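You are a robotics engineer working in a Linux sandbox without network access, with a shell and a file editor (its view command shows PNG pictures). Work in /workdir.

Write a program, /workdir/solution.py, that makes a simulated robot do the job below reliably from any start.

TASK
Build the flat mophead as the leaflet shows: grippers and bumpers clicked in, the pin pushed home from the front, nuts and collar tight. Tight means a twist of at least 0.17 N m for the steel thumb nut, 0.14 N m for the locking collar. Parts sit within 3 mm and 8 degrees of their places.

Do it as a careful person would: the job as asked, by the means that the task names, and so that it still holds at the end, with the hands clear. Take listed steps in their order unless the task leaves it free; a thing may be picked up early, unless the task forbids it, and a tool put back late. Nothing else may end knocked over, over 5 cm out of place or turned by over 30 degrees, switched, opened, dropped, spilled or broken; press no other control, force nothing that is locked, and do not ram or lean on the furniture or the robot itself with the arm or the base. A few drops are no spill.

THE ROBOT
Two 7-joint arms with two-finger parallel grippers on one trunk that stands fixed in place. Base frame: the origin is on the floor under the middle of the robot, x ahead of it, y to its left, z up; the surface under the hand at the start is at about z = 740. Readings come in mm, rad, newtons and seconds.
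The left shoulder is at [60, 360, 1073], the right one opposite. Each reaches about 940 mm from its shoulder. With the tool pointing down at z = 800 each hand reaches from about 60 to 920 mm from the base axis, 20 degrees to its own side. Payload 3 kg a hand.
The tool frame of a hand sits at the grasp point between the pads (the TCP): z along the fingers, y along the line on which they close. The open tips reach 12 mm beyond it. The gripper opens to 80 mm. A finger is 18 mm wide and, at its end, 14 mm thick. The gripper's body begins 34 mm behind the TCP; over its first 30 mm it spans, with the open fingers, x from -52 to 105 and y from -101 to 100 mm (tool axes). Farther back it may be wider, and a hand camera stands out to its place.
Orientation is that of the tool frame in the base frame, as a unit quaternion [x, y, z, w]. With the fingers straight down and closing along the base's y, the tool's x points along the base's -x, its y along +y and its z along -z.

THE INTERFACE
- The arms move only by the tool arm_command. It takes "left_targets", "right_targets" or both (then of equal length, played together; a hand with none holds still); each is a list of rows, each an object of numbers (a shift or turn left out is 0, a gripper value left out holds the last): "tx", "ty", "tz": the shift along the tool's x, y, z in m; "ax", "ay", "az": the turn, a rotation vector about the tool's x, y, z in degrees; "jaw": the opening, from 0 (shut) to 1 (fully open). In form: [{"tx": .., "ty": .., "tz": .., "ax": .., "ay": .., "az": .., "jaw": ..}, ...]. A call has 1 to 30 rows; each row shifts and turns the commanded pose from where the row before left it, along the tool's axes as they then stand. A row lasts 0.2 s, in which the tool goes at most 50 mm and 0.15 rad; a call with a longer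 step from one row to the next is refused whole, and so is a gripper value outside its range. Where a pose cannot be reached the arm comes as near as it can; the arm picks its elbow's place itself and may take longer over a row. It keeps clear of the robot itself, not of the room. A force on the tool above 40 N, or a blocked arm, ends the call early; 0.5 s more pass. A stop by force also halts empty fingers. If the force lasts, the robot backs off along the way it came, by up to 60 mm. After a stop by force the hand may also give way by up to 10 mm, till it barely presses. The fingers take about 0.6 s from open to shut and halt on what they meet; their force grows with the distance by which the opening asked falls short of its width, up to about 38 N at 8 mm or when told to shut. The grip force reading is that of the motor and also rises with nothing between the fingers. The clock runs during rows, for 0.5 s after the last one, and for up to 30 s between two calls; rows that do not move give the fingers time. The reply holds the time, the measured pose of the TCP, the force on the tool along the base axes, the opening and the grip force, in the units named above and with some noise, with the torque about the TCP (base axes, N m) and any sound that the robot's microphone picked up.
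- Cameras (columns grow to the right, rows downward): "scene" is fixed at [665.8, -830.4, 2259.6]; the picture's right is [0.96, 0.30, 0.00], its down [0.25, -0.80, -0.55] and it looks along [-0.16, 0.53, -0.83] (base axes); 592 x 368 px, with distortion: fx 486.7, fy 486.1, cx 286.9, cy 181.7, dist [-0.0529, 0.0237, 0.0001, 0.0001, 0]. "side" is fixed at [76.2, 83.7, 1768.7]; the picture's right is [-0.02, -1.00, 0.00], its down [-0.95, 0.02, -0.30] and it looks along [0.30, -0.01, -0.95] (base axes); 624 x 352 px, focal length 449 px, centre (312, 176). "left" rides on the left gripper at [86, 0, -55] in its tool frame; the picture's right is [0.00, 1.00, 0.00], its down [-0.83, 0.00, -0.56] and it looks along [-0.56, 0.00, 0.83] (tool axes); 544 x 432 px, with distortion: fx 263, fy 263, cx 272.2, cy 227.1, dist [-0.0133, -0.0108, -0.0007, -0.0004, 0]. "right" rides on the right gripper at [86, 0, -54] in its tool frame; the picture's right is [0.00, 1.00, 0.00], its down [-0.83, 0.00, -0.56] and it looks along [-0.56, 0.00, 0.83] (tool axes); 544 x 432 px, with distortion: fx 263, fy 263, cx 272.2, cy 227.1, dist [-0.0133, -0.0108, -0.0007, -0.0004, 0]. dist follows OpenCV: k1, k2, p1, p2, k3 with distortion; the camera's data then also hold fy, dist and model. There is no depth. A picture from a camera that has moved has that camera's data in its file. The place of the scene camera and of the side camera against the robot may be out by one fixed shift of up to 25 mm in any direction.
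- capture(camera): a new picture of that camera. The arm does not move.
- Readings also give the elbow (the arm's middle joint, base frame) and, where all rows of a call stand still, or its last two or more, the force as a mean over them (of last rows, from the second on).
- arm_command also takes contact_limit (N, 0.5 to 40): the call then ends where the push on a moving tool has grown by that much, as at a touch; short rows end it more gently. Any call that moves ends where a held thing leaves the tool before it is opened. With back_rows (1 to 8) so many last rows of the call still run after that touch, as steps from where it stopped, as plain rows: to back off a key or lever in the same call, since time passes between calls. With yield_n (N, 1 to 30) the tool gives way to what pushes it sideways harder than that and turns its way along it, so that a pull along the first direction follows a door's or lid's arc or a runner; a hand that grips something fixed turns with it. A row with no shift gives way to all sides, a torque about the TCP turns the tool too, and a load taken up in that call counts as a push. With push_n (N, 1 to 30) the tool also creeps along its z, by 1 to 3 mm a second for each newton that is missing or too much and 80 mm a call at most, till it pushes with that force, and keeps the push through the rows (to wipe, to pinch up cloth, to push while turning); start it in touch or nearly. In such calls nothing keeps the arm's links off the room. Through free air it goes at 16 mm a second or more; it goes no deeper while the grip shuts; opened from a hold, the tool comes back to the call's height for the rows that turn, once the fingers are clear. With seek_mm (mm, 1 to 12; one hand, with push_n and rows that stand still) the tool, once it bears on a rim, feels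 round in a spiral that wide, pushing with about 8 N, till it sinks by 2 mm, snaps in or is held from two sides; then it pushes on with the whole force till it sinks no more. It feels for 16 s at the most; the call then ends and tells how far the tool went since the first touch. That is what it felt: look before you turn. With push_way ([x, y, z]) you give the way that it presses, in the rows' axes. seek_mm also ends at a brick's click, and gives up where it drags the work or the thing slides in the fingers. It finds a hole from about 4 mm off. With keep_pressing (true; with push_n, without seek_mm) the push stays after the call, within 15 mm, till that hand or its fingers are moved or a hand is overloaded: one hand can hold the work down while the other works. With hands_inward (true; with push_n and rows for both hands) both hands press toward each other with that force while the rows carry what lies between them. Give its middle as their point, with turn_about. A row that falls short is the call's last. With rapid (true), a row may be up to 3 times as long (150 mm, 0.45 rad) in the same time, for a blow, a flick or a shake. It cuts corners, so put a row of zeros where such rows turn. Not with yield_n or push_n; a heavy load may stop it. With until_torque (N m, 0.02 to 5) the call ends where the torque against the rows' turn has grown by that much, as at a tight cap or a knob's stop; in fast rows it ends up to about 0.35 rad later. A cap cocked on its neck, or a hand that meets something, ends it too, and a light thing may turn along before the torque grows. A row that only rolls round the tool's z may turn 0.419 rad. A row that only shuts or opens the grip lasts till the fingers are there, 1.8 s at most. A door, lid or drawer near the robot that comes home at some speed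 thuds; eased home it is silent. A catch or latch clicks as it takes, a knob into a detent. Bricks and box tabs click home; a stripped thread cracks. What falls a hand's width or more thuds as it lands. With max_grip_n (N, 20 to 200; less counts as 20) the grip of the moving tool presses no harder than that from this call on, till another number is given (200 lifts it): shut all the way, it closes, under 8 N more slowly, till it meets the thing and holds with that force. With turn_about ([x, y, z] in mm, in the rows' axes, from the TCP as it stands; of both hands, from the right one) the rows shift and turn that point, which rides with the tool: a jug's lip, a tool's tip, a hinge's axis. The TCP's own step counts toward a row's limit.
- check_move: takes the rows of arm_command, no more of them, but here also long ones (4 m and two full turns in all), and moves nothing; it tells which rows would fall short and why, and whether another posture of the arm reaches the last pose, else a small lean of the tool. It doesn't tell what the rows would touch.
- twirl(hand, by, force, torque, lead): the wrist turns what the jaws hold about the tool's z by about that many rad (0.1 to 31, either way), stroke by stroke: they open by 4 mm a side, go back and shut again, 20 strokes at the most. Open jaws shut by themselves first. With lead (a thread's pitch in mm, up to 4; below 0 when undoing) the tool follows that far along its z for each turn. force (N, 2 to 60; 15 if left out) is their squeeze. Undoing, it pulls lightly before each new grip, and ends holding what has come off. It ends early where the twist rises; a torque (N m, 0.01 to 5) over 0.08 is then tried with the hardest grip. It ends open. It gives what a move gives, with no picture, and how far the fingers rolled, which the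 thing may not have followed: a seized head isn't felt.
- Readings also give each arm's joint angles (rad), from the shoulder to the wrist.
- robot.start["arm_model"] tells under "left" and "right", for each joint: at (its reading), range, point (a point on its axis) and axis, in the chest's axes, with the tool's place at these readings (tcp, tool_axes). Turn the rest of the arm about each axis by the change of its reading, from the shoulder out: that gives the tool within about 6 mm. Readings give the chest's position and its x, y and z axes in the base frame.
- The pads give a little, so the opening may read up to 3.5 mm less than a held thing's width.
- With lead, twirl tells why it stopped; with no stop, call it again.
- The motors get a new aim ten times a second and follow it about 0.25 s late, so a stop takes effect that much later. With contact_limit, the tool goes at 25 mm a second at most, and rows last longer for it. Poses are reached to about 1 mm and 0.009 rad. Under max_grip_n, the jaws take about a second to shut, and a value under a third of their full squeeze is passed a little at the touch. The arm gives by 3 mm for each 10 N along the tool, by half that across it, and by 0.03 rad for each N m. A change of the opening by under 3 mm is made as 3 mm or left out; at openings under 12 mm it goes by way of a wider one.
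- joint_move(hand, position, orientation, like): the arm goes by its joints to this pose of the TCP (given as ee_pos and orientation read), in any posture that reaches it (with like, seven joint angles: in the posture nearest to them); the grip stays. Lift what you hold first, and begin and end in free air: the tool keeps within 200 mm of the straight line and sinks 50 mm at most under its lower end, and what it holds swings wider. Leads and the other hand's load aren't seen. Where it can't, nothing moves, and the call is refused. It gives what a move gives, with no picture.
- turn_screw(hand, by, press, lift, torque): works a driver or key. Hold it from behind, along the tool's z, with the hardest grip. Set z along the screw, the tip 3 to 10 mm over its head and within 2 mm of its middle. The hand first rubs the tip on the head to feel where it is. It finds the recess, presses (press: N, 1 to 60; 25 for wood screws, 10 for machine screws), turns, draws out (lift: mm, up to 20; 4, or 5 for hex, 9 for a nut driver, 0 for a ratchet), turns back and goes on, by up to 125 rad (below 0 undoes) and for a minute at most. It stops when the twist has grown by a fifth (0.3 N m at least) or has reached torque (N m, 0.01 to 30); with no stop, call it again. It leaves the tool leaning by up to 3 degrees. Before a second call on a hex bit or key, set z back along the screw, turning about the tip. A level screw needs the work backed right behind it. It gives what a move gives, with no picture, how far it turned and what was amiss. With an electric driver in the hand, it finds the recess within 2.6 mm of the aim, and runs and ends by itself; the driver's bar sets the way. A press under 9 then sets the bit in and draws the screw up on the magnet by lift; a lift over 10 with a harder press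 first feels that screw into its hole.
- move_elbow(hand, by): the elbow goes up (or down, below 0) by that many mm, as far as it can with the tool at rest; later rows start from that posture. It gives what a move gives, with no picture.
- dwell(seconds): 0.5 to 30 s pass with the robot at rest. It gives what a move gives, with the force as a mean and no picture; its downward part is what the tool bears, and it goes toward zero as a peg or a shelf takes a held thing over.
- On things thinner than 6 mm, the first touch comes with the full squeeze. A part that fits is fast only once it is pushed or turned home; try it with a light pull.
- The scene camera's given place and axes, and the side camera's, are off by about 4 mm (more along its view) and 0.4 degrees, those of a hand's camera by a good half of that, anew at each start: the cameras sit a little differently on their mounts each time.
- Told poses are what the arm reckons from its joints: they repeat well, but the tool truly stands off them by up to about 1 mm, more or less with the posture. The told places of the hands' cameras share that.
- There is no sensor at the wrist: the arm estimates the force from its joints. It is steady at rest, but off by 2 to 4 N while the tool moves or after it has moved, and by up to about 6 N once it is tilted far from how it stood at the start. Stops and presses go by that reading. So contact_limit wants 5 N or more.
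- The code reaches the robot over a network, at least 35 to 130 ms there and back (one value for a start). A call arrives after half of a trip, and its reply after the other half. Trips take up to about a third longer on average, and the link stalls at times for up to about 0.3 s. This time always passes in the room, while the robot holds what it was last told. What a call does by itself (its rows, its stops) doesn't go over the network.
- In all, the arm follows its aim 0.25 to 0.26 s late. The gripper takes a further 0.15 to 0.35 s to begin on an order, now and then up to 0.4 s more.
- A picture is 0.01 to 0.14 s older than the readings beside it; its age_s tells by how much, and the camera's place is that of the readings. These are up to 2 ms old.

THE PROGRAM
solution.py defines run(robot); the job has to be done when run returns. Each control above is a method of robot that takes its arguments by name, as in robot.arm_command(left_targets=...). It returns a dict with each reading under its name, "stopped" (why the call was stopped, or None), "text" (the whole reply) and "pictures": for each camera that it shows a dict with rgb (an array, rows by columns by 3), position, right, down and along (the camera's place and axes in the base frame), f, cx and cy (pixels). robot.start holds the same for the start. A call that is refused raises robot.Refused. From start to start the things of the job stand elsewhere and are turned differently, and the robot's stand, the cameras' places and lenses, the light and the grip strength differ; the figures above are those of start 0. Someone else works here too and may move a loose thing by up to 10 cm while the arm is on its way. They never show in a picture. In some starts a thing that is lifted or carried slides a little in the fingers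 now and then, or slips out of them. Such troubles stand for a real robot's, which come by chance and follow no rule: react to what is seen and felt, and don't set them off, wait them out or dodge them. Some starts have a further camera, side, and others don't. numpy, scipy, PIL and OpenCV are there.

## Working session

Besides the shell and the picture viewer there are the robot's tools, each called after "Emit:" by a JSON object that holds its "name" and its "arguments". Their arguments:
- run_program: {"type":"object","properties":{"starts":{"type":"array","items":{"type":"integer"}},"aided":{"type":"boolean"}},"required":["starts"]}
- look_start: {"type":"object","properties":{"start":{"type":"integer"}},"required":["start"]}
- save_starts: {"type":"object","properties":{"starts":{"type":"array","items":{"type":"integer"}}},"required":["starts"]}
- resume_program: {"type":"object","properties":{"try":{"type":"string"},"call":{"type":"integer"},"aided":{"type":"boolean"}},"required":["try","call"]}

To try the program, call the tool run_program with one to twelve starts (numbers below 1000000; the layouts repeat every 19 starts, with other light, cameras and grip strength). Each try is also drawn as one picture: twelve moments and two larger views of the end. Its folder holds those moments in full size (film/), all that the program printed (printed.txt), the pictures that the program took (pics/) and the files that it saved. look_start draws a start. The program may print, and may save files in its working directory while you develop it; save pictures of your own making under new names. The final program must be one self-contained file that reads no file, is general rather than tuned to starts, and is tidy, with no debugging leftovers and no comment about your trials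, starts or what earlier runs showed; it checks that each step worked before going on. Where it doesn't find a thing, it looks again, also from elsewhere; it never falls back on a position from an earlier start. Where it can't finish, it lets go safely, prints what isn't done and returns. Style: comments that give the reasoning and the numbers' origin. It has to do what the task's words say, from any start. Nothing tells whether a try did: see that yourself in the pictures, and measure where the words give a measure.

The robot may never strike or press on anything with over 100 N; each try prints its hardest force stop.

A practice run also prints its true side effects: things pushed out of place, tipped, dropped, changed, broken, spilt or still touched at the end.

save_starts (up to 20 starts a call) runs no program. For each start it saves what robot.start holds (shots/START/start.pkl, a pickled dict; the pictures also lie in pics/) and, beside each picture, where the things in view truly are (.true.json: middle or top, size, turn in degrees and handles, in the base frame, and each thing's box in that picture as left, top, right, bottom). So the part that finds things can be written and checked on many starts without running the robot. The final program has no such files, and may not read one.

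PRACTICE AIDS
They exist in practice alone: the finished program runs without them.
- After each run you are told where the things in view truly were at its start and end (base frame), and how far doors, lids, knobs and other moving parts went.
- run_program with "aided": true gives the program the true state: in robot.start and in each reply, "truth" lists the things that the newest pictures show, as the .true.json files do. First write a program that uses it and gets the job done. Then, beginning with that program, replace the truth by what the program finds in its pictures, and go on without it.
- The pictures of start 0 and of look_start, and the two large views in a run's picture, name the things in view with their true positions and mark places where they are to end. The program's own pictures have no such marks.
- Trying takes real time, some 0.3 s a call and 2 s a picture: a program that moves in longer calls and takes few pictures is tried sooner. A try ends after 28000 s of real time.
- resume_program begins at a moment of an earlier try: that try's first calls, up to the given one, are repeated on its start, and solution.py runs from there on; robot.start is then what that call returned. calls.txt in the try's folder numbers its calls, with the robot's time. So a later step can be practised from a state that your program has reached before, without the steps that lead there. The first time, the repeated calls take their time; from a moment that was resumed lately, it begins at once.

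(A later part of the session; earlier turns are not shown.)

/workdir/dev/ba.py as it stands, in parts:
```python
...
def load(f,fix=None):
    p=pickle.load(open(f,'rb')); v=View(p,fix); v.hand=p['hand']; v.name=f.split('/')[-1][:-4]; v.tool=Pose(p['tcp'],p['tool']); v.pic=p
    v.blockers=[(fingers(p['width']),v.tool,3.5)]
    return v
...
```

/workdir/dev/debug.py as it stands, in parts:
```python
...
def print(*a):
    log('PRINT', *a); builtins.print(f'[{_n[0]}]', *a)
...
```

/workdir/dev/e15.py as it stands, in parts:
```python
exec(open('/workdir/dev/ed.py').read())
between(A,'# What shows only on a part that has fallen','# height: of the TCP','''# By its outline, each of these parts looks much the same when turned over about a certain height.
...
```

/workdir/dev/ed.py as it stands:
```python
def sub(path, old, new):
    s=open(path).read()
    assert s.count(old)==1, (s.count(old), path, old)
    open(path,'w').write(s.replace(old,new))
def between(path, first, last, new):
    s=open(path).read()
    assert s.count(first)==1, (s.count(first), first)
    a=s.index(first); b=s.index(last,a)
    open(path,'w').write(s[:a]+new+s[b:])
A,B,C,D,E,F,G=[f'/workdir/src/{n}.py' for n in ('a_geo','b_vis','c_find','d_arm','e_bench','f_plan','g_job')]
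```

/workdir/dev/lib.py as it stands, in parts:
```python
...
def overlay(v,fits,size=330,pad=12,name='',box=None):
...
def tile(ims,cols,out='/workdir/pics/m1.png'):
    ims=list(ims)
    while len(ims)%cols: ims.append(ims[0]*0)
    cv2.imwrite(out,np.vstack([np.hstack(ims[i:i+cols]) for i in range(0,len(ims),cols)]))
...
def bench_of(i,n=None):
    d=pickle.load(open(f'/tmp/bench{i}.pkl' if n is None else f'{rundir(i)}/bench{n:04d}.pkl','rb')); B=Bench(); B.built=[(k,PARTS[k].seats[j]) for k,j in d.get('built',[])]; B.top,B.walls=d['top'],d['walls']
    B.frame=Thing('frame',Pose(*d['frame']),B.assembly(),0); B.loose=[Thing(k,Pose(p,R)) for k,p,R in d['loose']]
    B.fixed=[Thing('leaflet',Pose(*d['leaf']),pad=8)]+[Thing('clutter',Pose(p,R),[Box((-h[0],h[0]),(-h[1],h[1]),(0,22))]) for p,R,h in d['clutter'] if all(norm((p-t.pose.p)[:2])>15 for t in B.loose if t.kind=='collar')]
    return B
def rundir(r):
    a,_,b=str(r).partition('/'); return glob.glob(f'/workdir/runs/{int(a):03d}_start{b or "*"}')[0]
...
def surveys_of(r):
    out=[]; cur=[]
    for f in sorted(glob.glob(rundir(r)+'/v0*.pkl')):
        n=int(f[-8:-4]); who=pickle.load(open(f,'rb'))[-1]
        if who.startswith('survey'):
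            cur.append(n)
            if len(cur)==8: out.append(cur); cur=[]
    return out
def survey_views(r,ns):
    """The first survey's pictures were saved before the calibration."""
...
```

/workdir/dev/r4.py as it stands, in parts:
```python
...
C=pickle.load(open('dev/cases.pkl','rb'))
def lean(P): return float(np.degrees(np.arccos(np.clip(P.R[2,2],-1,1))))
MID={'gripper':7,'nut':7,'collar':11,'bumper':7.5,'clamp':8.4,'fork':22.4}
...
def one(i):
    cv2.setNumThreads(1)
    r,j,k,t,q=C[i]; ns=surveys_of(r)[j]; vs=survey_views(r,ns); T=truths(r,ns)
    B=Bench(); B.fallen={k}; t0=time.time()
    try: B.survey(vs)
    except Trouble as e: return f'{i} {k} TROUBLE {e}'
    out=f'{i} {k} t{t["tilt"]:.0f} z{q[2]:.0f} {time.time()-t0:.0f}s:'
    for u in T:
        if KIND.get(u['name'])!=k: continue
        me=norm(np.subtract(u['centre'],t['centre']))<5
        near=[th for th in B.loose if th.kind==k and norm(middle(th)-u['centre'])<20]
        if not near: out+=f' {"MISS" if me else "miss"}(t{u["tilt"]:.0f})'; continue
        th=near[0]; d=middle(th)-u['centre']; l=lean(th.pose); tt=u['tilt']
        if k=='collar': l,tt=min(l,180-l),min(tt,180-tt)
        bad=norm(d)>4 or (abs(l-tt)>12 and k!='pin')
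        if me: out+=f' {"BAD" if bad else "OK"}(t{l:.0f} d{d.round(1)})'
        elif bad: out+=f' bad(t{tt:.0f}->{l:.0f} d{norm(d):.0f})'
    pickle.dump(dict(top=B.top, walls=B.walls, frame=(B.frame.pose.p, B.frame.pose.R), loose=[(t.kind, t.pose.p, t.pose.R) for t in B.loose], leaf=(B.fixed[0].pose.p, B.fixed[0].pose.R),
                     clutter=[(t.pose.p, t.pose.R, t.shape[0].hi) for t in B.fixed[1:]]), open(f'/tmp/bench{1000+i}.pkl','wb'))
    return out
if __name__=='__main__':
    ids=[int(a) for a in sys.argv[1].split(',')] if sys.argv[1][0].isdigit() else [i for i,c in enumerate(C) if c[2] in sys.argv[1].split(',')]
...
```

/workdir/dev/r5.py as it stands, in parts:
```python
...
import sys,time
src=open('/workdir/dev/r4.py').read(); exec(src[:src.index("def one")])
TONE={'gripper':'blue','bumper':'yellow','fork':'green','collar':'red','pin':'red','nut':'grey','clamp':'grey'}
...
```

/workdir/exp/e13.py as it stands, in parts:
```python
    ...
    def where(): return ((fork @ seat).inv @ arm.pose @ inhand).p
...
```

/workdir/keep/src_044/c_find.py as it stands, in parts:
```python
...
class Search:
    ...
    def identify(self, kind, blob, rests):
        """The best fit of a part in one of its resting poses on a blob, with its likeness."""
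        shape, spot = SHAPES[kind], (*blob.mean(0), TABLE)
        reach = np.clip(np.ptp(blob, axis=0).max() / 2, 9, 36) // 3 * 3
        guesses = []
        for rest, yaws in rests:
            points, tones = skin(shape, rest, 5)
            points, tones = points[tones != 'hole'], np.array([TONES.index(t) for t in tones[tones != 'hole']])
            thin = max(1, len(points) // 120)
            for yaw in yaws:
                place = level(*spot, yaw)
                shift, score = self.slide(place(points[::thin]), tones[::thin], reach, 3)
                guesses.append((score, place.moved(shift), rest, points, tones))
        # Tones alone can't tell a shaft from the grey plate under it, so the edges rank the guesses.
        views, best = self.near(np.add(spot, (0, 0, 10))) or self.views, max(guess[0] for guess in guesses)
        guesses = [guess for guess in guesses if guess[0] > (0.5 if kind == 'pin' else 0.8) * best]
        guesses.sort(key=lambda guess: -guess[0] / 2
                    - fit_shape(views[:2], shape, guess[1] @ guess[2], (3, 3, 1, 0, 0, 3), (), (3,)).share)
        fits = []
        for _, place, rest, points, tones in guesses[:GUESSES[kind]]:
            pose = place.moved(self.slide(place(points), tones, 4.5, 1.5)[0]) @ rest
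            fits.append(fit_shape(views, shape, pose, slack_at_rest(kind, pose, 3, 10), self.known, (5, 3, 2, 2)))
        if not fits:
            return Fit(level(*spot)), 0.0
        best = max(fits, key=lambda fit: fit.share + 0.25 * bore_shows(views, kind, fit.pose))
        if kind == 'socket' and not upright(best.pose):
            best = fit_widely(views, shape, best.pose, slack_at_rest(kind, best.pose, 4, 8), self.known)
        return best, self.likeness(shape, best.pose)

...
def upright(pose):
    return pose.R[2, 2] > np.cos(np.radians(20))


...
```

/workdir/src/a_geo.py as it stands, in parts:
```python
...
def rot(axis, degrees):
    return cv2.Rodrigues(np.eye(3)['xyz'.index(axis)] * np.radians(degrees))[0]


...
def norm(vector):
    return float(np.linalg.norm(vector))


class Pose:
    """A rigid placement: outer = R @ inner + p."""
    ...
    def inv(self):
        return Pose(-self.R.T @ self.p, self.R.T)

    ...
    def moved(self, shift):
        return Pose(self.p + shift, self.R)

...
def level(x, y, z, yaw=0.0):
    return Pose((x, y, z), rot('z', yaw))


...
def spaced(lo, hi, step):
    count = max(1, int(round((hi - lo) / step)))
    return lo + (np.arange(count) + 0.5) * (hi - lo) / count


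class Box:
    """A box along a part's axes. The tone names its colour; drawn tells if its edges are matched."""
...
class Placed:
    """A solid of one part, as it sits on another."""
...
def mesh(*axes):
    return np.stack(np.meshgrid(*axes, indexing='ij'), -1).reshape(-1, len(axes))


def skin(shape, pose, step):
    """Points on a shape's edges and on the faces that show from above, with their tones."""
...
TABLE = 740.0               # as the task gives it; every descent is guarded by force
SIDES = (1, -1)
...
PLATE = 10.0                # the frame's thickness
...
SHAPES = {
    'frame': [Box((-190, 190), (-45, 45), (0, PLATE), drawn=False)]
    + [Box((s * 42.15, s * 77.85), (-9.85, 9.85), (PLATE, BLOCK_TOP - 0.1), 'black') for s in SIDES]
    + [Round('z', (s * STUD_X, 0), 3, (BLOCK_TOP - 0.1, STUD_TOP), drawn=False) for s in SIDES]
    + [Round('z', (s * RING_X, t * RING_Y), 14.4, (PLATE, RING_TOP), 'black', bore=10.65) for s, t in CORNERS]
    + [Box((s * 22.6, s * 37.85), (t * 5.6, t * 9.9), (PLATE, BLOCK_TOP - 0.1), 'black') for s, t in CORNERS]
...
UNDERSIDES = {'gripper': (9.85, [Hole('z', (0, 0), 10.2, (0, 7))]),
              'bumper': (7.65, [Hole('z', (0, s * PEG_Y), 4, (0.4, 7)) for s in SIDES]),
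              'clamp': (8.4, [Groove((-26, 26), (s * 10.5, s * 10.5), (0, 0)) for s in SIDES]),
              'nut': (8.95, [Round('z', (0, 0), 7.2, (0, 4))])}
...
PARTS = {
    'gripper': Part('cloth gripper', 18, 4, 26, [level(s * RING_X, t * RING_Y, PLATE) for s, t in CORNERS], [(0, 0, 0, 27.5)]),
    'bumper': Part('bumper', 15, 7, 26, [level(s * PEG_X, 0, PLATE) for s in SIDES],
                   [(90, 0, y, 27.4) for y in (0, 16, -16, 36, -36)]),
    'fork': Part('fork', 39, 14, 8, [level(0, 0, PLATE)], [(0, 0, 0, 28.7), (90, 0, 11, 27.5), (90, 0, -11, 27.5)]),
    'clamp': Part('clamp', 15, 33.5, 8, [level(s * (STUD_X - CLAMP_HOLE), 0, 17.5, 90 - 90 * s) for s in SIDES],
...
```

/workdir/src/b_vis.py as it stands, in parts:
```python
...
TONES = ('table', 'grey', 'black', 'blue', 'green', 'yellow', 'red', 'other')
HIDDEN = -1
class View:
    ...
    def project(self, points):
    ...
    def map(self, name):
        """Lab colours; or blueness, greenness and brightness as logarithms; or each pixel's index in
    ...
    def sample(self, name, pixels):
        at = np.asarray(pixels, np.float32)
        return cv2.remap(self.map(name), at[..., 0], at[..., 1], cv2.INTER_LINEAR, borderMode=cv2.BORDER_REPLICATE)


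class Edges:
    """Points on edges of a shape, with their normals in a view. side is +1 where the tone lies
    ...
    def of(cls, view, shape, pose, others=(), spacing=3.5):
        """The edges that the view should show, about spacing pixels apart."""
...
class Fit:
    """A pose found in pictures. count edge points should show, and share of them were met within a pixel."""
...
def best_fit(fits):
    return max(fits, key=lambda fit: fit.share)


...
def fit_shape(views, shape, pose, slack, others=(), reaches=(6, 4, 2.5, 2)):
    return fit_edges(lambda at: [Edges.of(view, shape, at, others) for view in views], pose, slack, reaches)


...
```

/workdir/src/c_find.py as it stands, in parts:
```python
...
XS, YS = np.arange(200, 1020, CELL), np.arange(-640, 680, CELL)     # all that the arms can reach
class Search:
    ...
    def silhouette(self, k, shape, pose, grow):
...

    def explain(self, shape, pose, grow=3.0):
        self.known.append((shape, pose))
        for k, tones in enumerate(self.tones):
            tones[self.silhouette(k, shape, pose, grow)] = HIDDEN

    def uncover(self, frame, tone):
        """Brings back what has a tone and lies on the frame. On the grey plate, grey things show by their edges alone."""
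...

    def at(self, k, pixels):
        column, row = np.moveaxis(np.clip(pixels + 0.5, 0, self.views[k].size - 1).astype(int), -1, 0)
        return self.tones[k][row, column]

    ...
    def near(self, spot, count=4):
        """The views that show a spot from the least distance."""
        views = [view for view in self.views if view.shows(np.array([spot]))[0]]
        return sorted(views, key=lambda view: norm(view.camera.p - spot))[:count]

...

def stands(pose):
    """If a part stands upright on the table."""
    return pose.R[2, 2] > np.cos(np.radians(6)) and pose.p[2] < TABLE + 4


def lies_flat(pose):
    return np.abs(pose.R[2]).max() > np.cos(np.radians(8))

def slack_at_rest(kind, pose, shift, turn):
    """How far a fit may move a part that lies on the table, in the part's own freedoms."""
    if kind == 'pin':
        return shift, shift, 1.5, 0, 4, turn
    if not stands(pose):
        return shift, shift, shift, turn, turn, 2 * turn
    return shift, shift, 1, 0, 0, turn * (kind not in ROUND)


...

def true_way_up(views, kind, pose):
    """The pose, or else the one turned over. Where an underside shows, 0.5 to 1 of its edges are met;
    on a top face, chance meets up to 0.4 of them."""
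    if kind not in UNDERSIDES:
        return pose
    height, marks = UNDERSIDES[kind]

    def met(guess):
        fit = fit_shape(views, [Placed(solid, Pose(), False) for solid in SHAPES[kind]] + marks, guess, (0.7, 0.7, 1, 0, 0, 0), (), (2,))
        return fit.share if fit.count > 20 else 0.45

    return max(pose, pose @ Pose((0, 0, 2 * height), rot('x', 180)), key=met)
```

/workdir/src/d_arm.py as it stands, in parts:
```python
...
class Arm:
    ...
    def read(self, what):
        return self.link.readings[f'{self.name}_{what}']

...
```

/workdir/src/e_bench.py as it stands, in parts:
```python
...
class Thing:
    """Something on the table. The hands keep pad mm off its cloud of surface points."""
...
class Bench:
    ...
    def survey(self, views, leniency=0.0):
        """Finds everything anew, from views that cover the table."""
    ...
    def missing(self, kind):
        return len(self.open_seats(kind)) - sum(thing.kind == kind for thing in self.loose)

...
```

View /workdir/pics/m1.png

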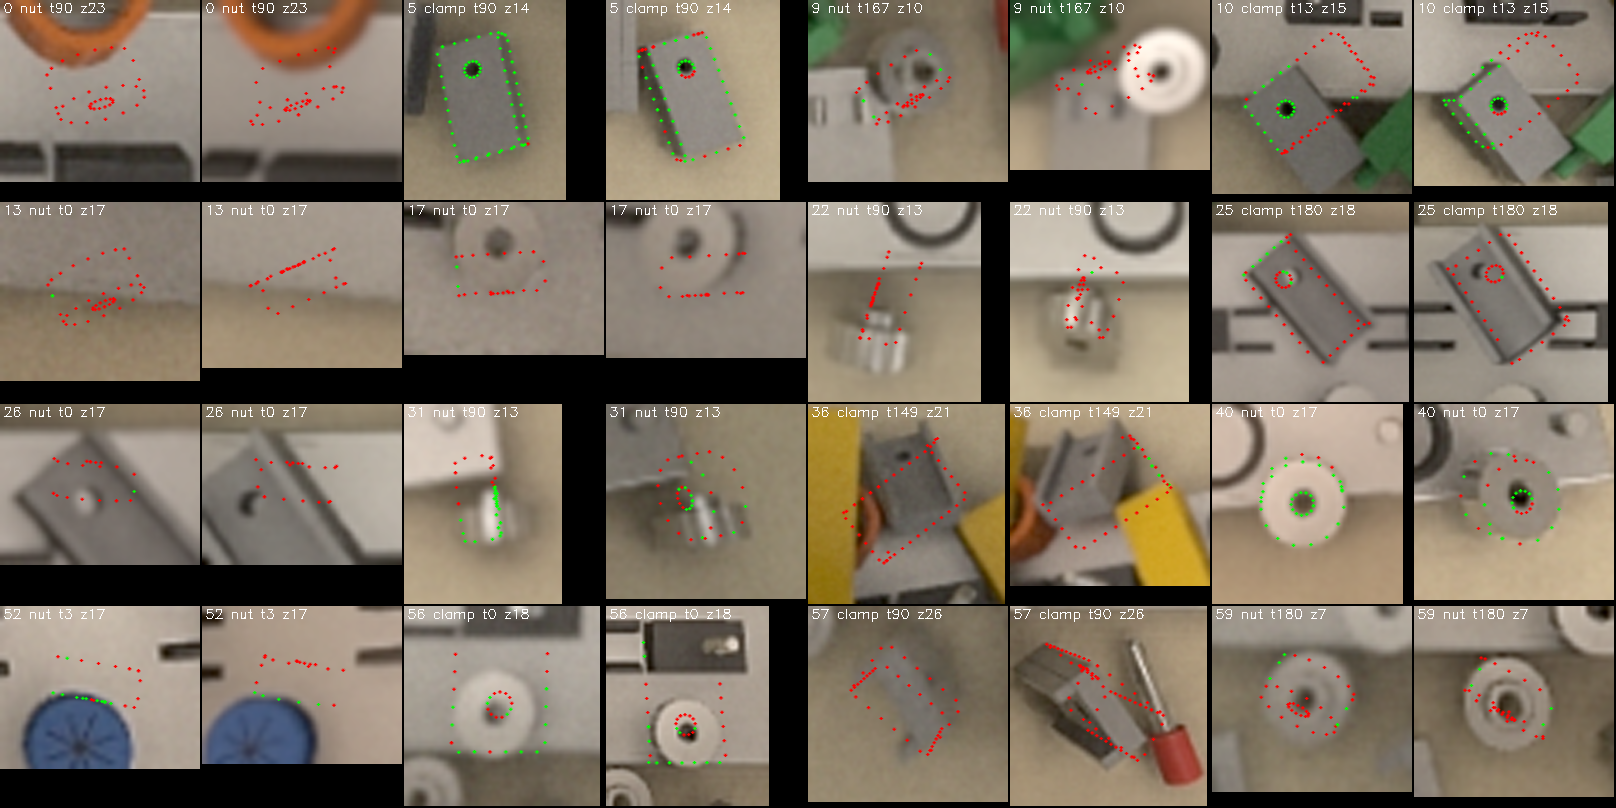

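```bash
cd /workdir && cp keep/src_044/c_find.py src/c_find.py && cp keep/src_044/e_bench.py src/e_bench.py && cat > dev/e16.py <<'E'
exec(open('/workdir/dev/ed.py').read())
for f in (C,E):
    s=open(f).read().replace('upright(','stands('); open(f,'w').write(s)
between(C,'def stands(pose):','def slack_at_rest','''def stands(pose):
    """If a part stands upright on the table."""
    return pose.R[2, 2] > np.cos(np.radians(6)) and pose.p[2] < TABLE + 4


''')
between(C,'    def explain(self','    def at(self','''    def explain(self, shape, pose, grow=3.0):
        self.known.append((shape, pose))
        for k, tones in enumerate(self.tones):
            tones[self.silhouette(k, shape, pose, grow)] = HIDDEN

''')
s=open(C).read()
s+='''

def true_way_up(views, kind, pose):
    """The pose, or else the one turned over. Where an underside shows, 0.5 to 1 of its edges are met;
    on a top face, chance meets up to 0.4 of them."""
    if kind not in UNDERSIDES:
        return pose
    height, marks = UNDERSIDES[kind]
    shape = [Placed(solid, Pose(), False) for solid in SHAPES[kind]] + marks

    def met(guess):
        fit = fit_shape(views, shape, guess, (0.7, 0.7, 1, 0, 0, 0), (), (2,))
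        return fit.share if fit.count > 20 else 0.45

    return max(pose, pose @ Pose((0, 0, 2 * height), rot('x', 180)), key=met)


# The turns that bring a part onto each of its faces or to a lean, and after how many degrees its outline repeats.
WHEEL = [('x', 0, 1), ('x', 30, 360), ('x', 90, 180), ('x', 180, 1)]
LANDINGS = {'gripper': WHEEL, 'nut': WHEEL, 'collar': WHEEL[:3], 'pin': [('y', 0, 360), ('y', -15, 360), ('y', -90, 1)],
            'bumper': [('x', 0, 180), ('x', 16, 360), ('y', 90, 180)],
            'fork': [('x', 0, 180), ('x', 180, 180)] + [(axis, angle, 360) for axis in 'xy' for angle in (22, 60, 90)],
            'clamp': [('x', 0, 360), ('x', 180, 180), ('x', 90, 180), ('y', 90, 180), ('y', 15, 360), ('y', -15, 360)]}


class Hunt(Search):
    """The search for a part that has tumbled. It may lie on any face, and on the frame, whose plate is
    as grey as some parts are. So this goes by edges."""

    def __init__(self, views, frame, things):
        super().__init__(views)
        rim = [Box((-190, 190), (s * 44, s * 45), (0, PLATE)) for s in SIDES] + [Box((s * 189, s * 190), (-45, 45), (0, PLATE)) for s in SIDES]
        for shape, pose in [(rim + frame.shape[1:], frame.pose)] + [(thing.shape, thing.pose) for thing in things]:
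            self.explain(shape, pose, 2.5)

    def spots(self, tone, within, count):
        """The places with the most edges of a tone that are not accounted for."""
        points, rough = mesh(XS, YS, [TABLE + 18]), []
        for k, view in enumerate(self.views):
            step = np.linalg.norm(cv2.morphologyEx(view.map('lab'), cv2.MORPH_GRADIENT, np.ones((3, 3))), axis=2)
            edges = ((step > 3 * np.median(step)) & (self.tones[k] == TONES.index(tone))).astype(np.float32)
            pixels = view.project(points).reshape(len(XS), -1, 2).astype(np.float32)
            rough.append(cv2.remap(cv2.GaussianBlur(edges, (0, 0), 7), pixels, None, cv2.INTER_LINEAR))
        # What only one view shows is a glint or a shadow.
        rough = np.sort(rough, 0)[-3:-1].mean(0) * within
        peaks = np.argwhere((rough == cv2.dilate(rough, np.ones((11, 11)))) & (rough > 0.015))
        return [(XS[i], YS[j], TABLE) for i, j in sorted(peaks, key=lambda peak: -rough[tuple(peak)])[:count]]

    def slide_edges(self, views, shape, pose, shifts):
        """The share of the shape's edges that lie on steps in the pictures, at the best of the shifts, and that pose."""
        met = [np.zeros((len(shifts), 1))]
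        for view in views:
            edges = Edges.of(view, shape, pose, spacing=4.5)
            pixels = view.project(pose(edges.points)) + (view.project(pose.p + shifts) - view.project(pose.p))[:, None]
            if len(edges.points):
                ahead, behind = (pixels + 1.3 * sign * edges.normals for sign in SIDES)
                step = np.linalg.norm(view.sample('lab', ahead) - view.sample('lab', behind), axis=2) / 4 - 0.3
                if edges.side.any():
                    tint = (view.sample(shape[0].tone, ahead) - view.sample(shape[0].tone, behind)) * edges.side / 0.15
                    step = np.where(edges.side, tint, step)
                met.append(np.where(self.at(self.views.index(view), pixels) == HIDDEN, 0.35, np.clip(step, 0, 1)))
        met = np.hstack(met).mean(1)
        return met.max(), pose.moved(shifts[met.argmax()])

    def find(self, kind, within):
        """The best fit of a part near one of the spots."""
        shape, fits = SHAPES[kind], []
        points = skin(shape, Pose(), 5)[0]
        reach = np.ptp(points, axis=0).max() / 4 + 6
        shifts = mesh(*[spaced(-reach, reach, 2.2)] * 2, [0])
        for spot in self.spots(shape[0].tone, within, 8):
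            views, guesses = self.near(np.add(spot, (0, 0, 18))), []
            for (axis, angle, period), z in itertools.product(LANDINGS[kind], (0, PLATE, 2 * PLATE)):
                turned = points @ rot(axis, angle).T
                rest = Pose((*-turned.mean(0)[:2], z - turned[:, 2].min()), rot(axis, angle))
                ways = [self.slide_edges(views[:3], shape, level(*spot, yaw) @ rest, shifts) for yaw in range(0, period, 12)]
                guesses += sorted(ways, key=lambda way: -way[0])[:2]
            guesses.sort(key=lambda guess: -guess[0])
            fits += [fit_shape(views, shape, pose, slack_at_rest(kind, pose, 3, 10), self.known, (5, 3, 2, 2)) for _, pose in guesses[:10]]
        self.fits = fits  #DEV
        return max(fits, key=lambda fit: fit.share + 0.12 * (np.abs(fit.pose.R[2]).max() > 0.99), default=Fit(Pose()))
'''
open(C,'w').write(s)
E
python3 dev/e16.py
cat > dev/r7.py <<'E'
# the hunt alone, at the spots near a case: r7.py ids|kinds [v] [all]
import sys,time
src=open('/workdir/dev/r4.py').read(); exec(src[:src.index("def one")])
def prepared(i):
    r,j,k,t,q=C[i]; ns=surveys_of(r)[j]; vs=survey_views(r,ns)
    f=f'/tmp/base{r[3:]}_{j}.pkl'
    if not os.path.exists(f):
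        B=Bench(); B.survey(vs); pickle.dump((B.top,(B.frame.pose.p,B.frame.pose.R),[(x.kind,x.pose.p,x.pose.R) for x in B.loose+B.fixed[:1]]),open(f,'wb'))
    top,fr,things=pickle.load(open(f,'rb')); c=np.array(t['centre'])
    things=[Thing(a,Pose(p,R)) for a,p,R in things if not (a==k and norm((p-c)[:2])<25)]
    within=(XS>top[0]+15)[:,None]&(YS>top[1]+15)&(YS<top[2]-15)
    return Hunt(vs,Thing('frame',Pose(*fr)),things),within,k,t,q
def one(i):
    cv2.setNumThreads(1)
    try: s,within,k,t,q=prepared(i)
    except Trouble as e: return f'{i} {e}',None
    t0=time.time(); c=np.array(t['centre'])
    spots=s.spots(SHAPES[k][0].tone,within,30); ds=[norm((np.array(p)-c)[:2]) for p in spots]
    rank=int(np.argmin(ds)) if ds else -1
    head=f'{i} {k} t{t["tilt"]:.0f} z{q[2]:.0f}'
    if 'whole' not in sys.argv: within=within&(np.hypot(XS[:,None]-c[0],YS-c[1])<30)
    fit=s.find(k,within); vs=s.near(fit.pose.p) or s.views
    fit.pose0=fit.pose; pose=true_way_up(vs,k,fit.pose)
    def say(f,P):
        d=P((0,0,MID[k]) if k!='pin' else (7.5,0,0))-c
        return f't{lean(P):.0f} d{d.round(1)} sh{f.share:.2f} n{f.count}',d
    text,d=say(fit,pose); l,tt=lean(pose),t['tilt']
    if k=='collar': l,tt=min(l,180-l),min(tt,180-tt)
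    bad=norm(d)>5 or (abs(l-tt)>15 and k!='pin')
    out=f'{head} {time.time()-t0:.0f}s spot {rank}/{len(spots)} off {min(ds+[99]):.0f} {"BAD" if bad else "ok"} {text}'
    if 'v' in sys.argv[2:] and bad:
        ok=[f for f in s.fits if norm(say(f,f.pose)[1])<5]
        if ok: f=best_fit(ok); out+='  | near: '+say(f,f.pose)[0]
    return out,[overlay(v,[fit],200,name=head) for v in vs[:2]] if (bad or 'all' in sys.argv) and fit.count else None
if __name__=='__main__':
    ids=[int(a) for a in sys.argv[1].split(',')] if sys.argv[1][0].isdigit() else [i for i,c in enumerate(C) if c[2] in sys.argv[1].split(',')]
    ims=[]
    with Pool(2) as p:
        for o,im in p.imap(one,ids): print(o,flush=True); ims+=im or []
    if ims: tile(ims[:32],8 if len(ims)>6 else len(ims))
E
export OMP_NUM_THREADS=1 OPENBLAS_NUM_THREADS=1; time python3 dev/r7.py nut,clamp v
```

```text
0 nut t90 z23 1s spot 1/19 off 3 ok t90 d[ 1.  -0.4 -0.8] sh0.77 n133
5 clamp t90 z14 6s spot 3/20 off 20 BAD t2 d[-18.5 -37.9  -5.4] sh0.85 n190  | near: t91 d[-0.4 -0.1  0.1] sh0.75 n186
9 nut t167 z10 1s spot 2/19 off 11 ok t176 d[-0.5 -1.2  4.7] sh0.75 n107
10 clamp t13 z15 6s spot 3/17 off 10 ok t8 d[-0.9 -0.9  0.7] sh0.83 n187
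13 nut t0 z17 1s spot 2/19 off 2 ok t5 d[-1.  -0.2 -3.1] sh0.68 n146
14 clamp t15 z15 3s spot 3/17 off 17 ok t15 d[-0.3 -0.7 -3.4] sh0.82 n245
17 nut t0 z17 1s spot 2/17 off 8 ok t5 d[-1.1 -0.2 -3. ] sh0.80 n148
18 clamp t180 z8 3s spot 4/18 off 16 ok t179 d[-0.2  0.3 -2.1] sh0.78 n202
20 clamp t90 z20 6s spot 4/19 off 15 ok t89 d[ 0.4  0.2 -2.5] sh0.85 n224
22 nut t90 z13 1s spot 1/21 off 4 ok t90 d[-1.1  1.3 -2.6] sh0.70 n150
25 clamp t180 z18 6s spot 2/16 off 13 ok t178 d[-0.3  0.9 -0.9] sh0.76 n199
26 nut t0 z17 1s spot 1/16 off 15 ok t3 d[-0.6  2.  -1.1] sh0.86 n155
31 nut t90 z13 1s spot 2/14 off 1 BAD t92 d[ 0.5 -3.2 13.6] sh0.66 n145  | near: t85 d[-2.2 -1.4  0.8] sh0.62 n140
36 clamp t149 z21 3s spot 4/13 off 15 BAD t0 d[ -1.3  -0.8 -12.6] sh0.42 n240  | near: t17 d[-2.5  3.1  2.8] sh0.46 n256
38 nut t90 z23 1s spot 1/13 off 4 ok t84 d[-1.4 -2.5 -3.1] sh0.76 n139
40 nut t0 z17 1s spot 2/16 off 8 ok t0 d[-1.   0.8 -0.5] sh0.77 n143
43 clamp t171 z11 3s spot 1/19 off 17 BAD t172 d[-0.2  0.7 -6.9] sh0.66 n200  | near: t0 d[ 0.5  0.5 -4.8] sh0.61 n257
47 clamp t180 z8 3s spot 3/20 off 7 ok t176 d[-0.4  2.  -2.1] sh0.74 n179
52 nut t3 z17 2s spot 3/20 off 7 ok t3 d[-0.9  0.5 -0.1] sh0.71 n146
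53 clamp t180 z8 3s spot 2/17 off 15 BAD t173 d[-3.4  1.1 -4.5] sh0.66 n216  | near: t0 d[-1.9  0.3 -0.4] sh0.65 n265
55 nut t0 z17 1s spot 1/15 off 4 ok t3 d[-1.2  1.2 -1.3] sh0.91 n154
56 clamp t0 z18 6s spot 4/17 off 19 ok t2 d[-1.9  1.  -1.3] sh0.88 n218
57 clamp t90 z26 6s spot 3/17 off 5 ok t91 d[-1.2  0.9 -0.3] sh0.67 n271
59 nut t180 z7 2s spot 3/18 off 6 BAD t4 d[ 24.5 -23.1   7.9] sh0.88 n147  | near: t179 d[-1.4  0.7  0.5] sh0.87 n151
69 nut t0 z17 1s spot 2/21 off 9 ok t2 d[-0.7 -1.   2.3] sh0.68 n159
70 clamp t180 z8 3s spot 2/17 off 11 ok t179 d[-1.2  2.5 -1.1] sh0.74 n168
74 nut t167 z10 1s spot 1/17 off 6 ok t172 d[-0.3 -0.  -2.2] sh0.71 n113
75 nut t180 z17 1s spot 1/16 off 4 ok t178 d[-0.5  0.3  1.3] sh0.75 n141
76 clamp t90 z14 3s spot 3/21 off 10 ok t89 d[ 0.9 -2.3  1.3] sh0.86 n170
80 nut t180 z7 2s spot 3/20 off 3 ok t177 d[ 0.4 -0.5  0.9] sh0.82 n148
84 clamp t11 z21 6s spot 4/17 off 25 ok t12 d[ 0.7  0.2 -0.3] sh0.79 n182
87 nut t180 z17 1s spot 1/15 off 2 ok t170 d[ 0.1  2.6 -1.8] sh0.76 n147
real	5m5.137s
user	9m48.821s
sys	0m3.297s
```

```bash
cd /workdir && export OMP_NUM_THREADS=1 OPENBLAS_NUM_THREADS=1; time python3 dev/r7.py gripper,fork,bumper,collar,pin v
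```

```text
1 collar t25 z18 2s spot 0/1 off 8 ok t25 d[ 0.  -0.3  0. ] sh0.94 n174
2 fork t20 z26 11s spot 0/1 off 14 ok t20 d[-0.2 -0.5 -1.4] sh0.86 n261
3 bumper t90 z24 3s spot 0/2 off 4 ok t90 d[ 0.2 -0.7  0.6] sh0.94 n214
4 collar t21 z17 2s spot 0/1 off 6 ok t21 d[-0.2  0.3  0.4] sh0.91 n179
6 gripper t180 z22 1s spot 0/1 off 10 ok t175 d[-0.4 -0.1  1. ] sh0.90 n93
7 gripper t38 z21 1s spot 0/2 off 5 BAD t3 d[-1.6  1.9  1.4] sh0.76 n67  | near: t34 d[-1.2 -0.4 -2.1] sh0.78 n60
8 bumper t82 z20 3s spot 1/3 off 9 ok t81 d[0.2 1.4 0.4] sh0.79 n191
11 fork t81 z25 20s spot 0/2 off 11 ok t82 d[-0.5 -0.1 -1.4] sh0.82 n240
12 gripper t43 z12 1s spot 0/2 off 6 BAD t5 d[-1.6 -0.6 -0.5] sh0.72 n76  | near: t23 d[-1.5  0.4 -0.4] sh0.78 n74
15 bumper t9 z15 6s spot 0/2 off 23 ok t8 d[ 0.1 -1.7 -2.3] sh0.84 n176
16 fork t14 z27 11s spot 0/1 off 18 ok t14 d[-0.3  1.2 -1.7] sh0.82 n329
19 bumper t6 z33 5s spot 0/2 off 32 ok t7 d[-0.4 -0.7 -4.5] sh0.83 n206
21 fork t90 z14 11s spot 0/1 off 20 ok t90 d[-0.5  1.5 -1.5] sh0.93 n310
23 gripper t0 z17 1s spot 0/1 off 4 ok t3 d[-1.   0.9 -1.6] sh1.00 n100
24 bumper t90 z14 3s spot 0/1 off 11 ok t93 d[-1.1 -0.4  1.6] sh0.94 n195
27 gripper t90 z25 1s spot 0/1 off 5 ok t89 d[-0.4  1.4 -0.9] sh0.87 n61
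28 bumper t0 z23 5s spot 3/4 off 30 ok t3 d[-1.5  1.3 -0.2] sh0.87 n195
29 fork t26 z27 10s spot 0/1 off 7 ok t26 d[-0.  -1.4  0.9] sh0.78 n365
30 gripper t180 z7 1s spot 0/1 off 8 ok t177 d[-0.2 -1.1  0.7] sh0.93 n92
32 collar t0 z21 3s spot 1/2 off 12 ok t1 d[-0.1 -1.6 -0.1] sh0.91 n170
33 gripper t180 z7 1s spot 0/1 off 9 ok t176 d[ 0.6 -1.7  0.7] sh1.00 n96
34 bumper t0 z40 5s spot 0/2 off 22 ok t1 d[-0.3 -1.7  0.4] sh0.96 n212
35 gripper t180 z7 1s spot 0/1 off 10 ok t176 d[-0.5 -1.4  0.3] sh1.00 n86
37 gripper t180 z7 1s spot 0/1 off 7 ok t174 d[ 0.4 -1.5  0.5] sh0.84 n91
39 bumper t6 z22 5s spot 1/4 off 13 ok t6 d[-0.7 -1.9 -0.5] sh0.82 n173
41 fork t0 z32 30s spot 2/3 off 14 ok t1 d[0.8 0.3 0.3] sh0.85 n360
42 bumper t180 z8 5s spot 1/2 off 25 ok t180 d[-0.4  1.5  0.5] sh0.77 n185
44 gripper t180 z7 1s spot 0/1 off 1 ok t177 d[-0.1  1.   1.1] sh1.00 n85
45 bumper t166 z19 3s spot 0/1 off 27 ok t166 d[-0.5  0.7  0.5] sh0.93 n231
46 collar t90 z20 1s spot 0/1 off 4 ok t90 d[ 1.3  0.9 -0.8] sh0.92 n133
48 gripper t0 z17 1s spot 0/1 off 4 ok t1 d[ 1.1  0.  -1.7] sh0.84 n94
49 bumper t170 z16 5s spot 0/2 off 28 ok t170 d[-1.1  0.9  1.5] sh0.87 n205
50 gripper t180 z7 1s spot 1/2 off 7 ok t178 d[-0.1  0.1  1. ] sh1.00 n85
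51 bumper t180 z8 5s spot 0/4 off 27 ok t176 d[-0.1  0.6  1.1] sh0.95 n164
54 fork t20 z27 11s spot 0/1 off 17 ok t20 d[-0.6  0.2 -1.3] sh0.88 n340
58 fork t13 z27 10s spot 0/1 off 5 ok t12 d[-1.5  0.5  1.2] sh0.78 n360
60 bumper t90 z14 5s spot 1/2 off 29 ok t87 d[-0.  -1.7  1.5] sh0.91 n210
61 gripper t180 z7 1s spot 0/1 off 5 ok t179 d[ 0.5 -0.8  0.5] sh1.00 n50
62 bumper t180 z8 5s spot 2/3 off 26 ok t178 d[-1.3  0.5  0.9] sh0.83 n209
63 fork t68 z22 21s spot 0/2 off 21 ok t68 d[-0.6 -1.   1.9] sh0.71 n345
64 collar t24 z18 1s spot 0/1 off 8 ok t25 d[-0.5 -0.1  1.2] sh0.83 n162
65 gripper t180 z7 1s spot 0/1 off 3 ok t178 d[ 1.1 -1.4  0.4] sh0.80 n64
66 pin t27 z17 2s spot 1/2 off 18 ok t5 d[-1.2  0.8 -0.8] sh0.84 n170
67 gripper t0 z17 1s spot 0/1 off 1 ok t3 d[-1.3 -0.4  2.2] sh0.72 n94
68 bumper t159 z23 5s spot 0/4 off 17 ok t160 d[-1.2  0.6  0.1] sh0.91 n219
71 fork t74 z20 10s spot 0/1 off 7 ok t77 d[-1.  -0.4  1.5] sh0.77 n314
72 pin t56 z17 2s spot 1/2 off 21 ok t4 d[-0.3  0.3 -1. ] sh0.80 n162
73 gripper t90 z25 1s spot 1/2 off 0 ok t89 d[ 0.4 -0.6 -0.5] sh0.97 n73
77 gripper t90 z15 1s spot 0/1 off 2 ok t88 d[-1.  -1.   2.1] sh0.85 n66
78 gripper t180 z7 1s spot 0/1 off 9 ok t177 d[-0.5  0.5  2.3] sh0.87 n78
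79 bumper t18 z23 5s spot 1/2 off 13 ok t18 d[-1.2 -1.3  1.8] sh0.73 n196
81 pin t100 z13 2s spot 0/1 off 16 ok t3 d[ 1.2 -3.1 -3.5] sh0.74 n177
82 gripper t180 z7 1s spot 0/1 off 3 ok t176 d[ 1.9 -2.2  0.3] sh0.80 n86
83 bumper t15 z19 3s spot 0/2 off 39 BAD t21 d[-3.8  0.4  4.7] sh0.89 n178  | near: t20 d[-1.2 -0.   4.8] sh0.89 n184
85 gripper t0 z17 1s spot 0/1 off 4 ok t3 d[ 1.5 -2.4  0. ] sh0.87 n84
86 collar t180 z11 1s spot 0/1 off 4 ok t0 d[-1.5 -2.   3.6] sh0.94 n147
88 collar t180 z11 1s spot 0/1 off 3 ok t1 d[-0.5 -1.3  3.7] sh0.88 n152
real	5m43.032s
user	11m10.034s
sys	0m2.571s
```

```bash
cd /workdir && python3 - <<'E'
exec(open('/workdir/dev/ed.py').read())
sub(C,"'pin': [('y', 0, 360), ('y', -15, 360), ('y', -90, 1)],","'pin': [('y', 6, 360), ('y', -12, 360)],\n            'socket': [('x', 0, 180)] + [(axis, angle, 360) for axis in 'xy' for angle in (70, 90, 105)],")
E
cat > dev/r8.py <<'E'
# false positives of the hunt, in surveys of real runs
import sys,time,re
src=open('/workdir/dev/r4.py').read(); exec(src[:src.index("def one")])
def one(a):
    cv2.setNumThreads(1)
    r,ns=a; vs=survey_views(r,ns)
    n=min([int(f[-8:-4]) for f in glob.glob(rundir(r)+'/bench*.pkl') if int(f[-8:-4])>=ns[-1]],default=None)
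    if n is None or n>ns[-1]+3: return None
    B=bench_of(r,n); top=B.top
    within=(XS>top[0]+15)[:,None]&(YS>top[1]+15)&(YS<top[2]-15)&(XS<B.fixed[0].pose.p[0]+150)[:,None]
    h=Hunt(vs,B.frame,B.loose+B.fixed[:1]); out=f'{r} {ns[0]} built {len(B.built)} missing {[k for k in PARTS if B.missing(k)]}:'
    for k in sys.argv[1].split(','):
        t0=time.time(); f=h.find(k,within); q=B.frame.pose.inv(f.pose.p)
        near=min([norm((f.pose.p-c.pose.p)[:2]) for c in B.fixed[1:]]+[999])
        if f.count: out+=f'  {k} {f.share:.2f} n{f.count} t{lean(f.pose):.0f} z{q[2]:.0f} clut{near:.0f} ({time.time()-t0:.0f}s)'
    return out
if __name__=='__main__':
    jobs=[(r,ns) for r in sys.argv[2].split(',') for ns in surveys_of(r)[-1:]]
    with Pool(2) as p:
        for o in p.imap(one,jobs):
            if o: print(o,flush=True)
E
export OMP_NUM_THREADS=1 OPENBLAS_NUM_THREADS=1; time python3 dev/r8.py nut,clamp,gripper,pin,collar 43/151,43/152,43/153,43/154,43/155,43/156,43/157,43/158,43/159,43/161,42/140,42/141,42/144,40/130,40/137,42/150
```

```text
43/151 198 built 6 missing []:  nut 0.70 n146 t90 z21 clut14 (8s)  clamp 0.68 n219 t160 z13 clut5 (21s)
43/152 4 built 0 missing []:  nut 0.62 n155 t88 z10 clut5 (8s)  clamp 0.61 n161 t178 z23 clut1 (22s)
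43/153 4 built 0 missing []:  nut 0.69 n142 t94 z20 clut7 (8s)  clamp 0.56 n256 t7 z14 clut8 (21s)
43/154 31 built 0 missing []:  nut 0.68 n140 t83 z10 clut9 (8s)  clamp 0.71 n189 t168 z12 clut6 (21s)
43/155 151 built 5 missing []:  nut 0.82 n11 t174 z23 clut149 (8s)  clamp 0.53 n214 t0 z-2 clut10 (23s)
43/156 217 built 5 missing []:  nut 0.65 n122 t89 z14 clut8 (7s)  clamp 0.66 n216 t173 z11 clut1 (23s)
43/157 373 built 11 missing []:  nut 0.85 n30 t87 z32 clut73 (8s)  clamp 0.83 n58 t86 z16 clut133 (24s)
43/158 129 built 4 missing []:  nut 0.89 n19 t1 z6 clut169 (9s)  clamp 0.66 n210 t178 z17 clut8 (24s)
43/159 351 built 10 missing []:  nut 0.72 n26 t176 z25 clut102 (8s)  clamp 0.67 n94 t178 z32 clut126 (23s)
43/161 449 built 11 missing []:  nut 0.66 n151 t97 z34 clut22 (8s)  clamp 0.77 n58 t7 z7 clut160 (22s)
42/140 254 built 8 missing []:  nut 0.69 n16 t84 z11 clut90 (8s)  clamp 0.65 n216 t172 z14 clut1 (22s)
42/141 215 built 7 missing []:  nut 0.72 n29 t176 z14 clut156 (8s)  clamp 0.60 n200 t175 z18 clut11 (22s)
42/144 305 built 10 missing []:  nut 0.83 n18 t10 z7 clut127 (7s)  clamp 0.83 n51 t6 z7 clut109 (23s)
40/130 303 built 10 missing []:  nut 0.65 n71 t85 z15 clut105 (8s)  clamp 0.62 n195 t172 z24 clut14 (22s)
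40/137 245 built 9 missing []:  nut 0.71 n19 t0 z-4 clut138 (7s)  clamp 0.90 n46 t176 z35 clut124 (21s)
42/150 33 built 0 missing []:  nut 0.76 n28 t89 z14 clut135 (8s)  clamp 0.76 n195 t169 z10 clut11 (21s)
real	4m11.692s
user	8m10.657s
sys	0m1.541s
```

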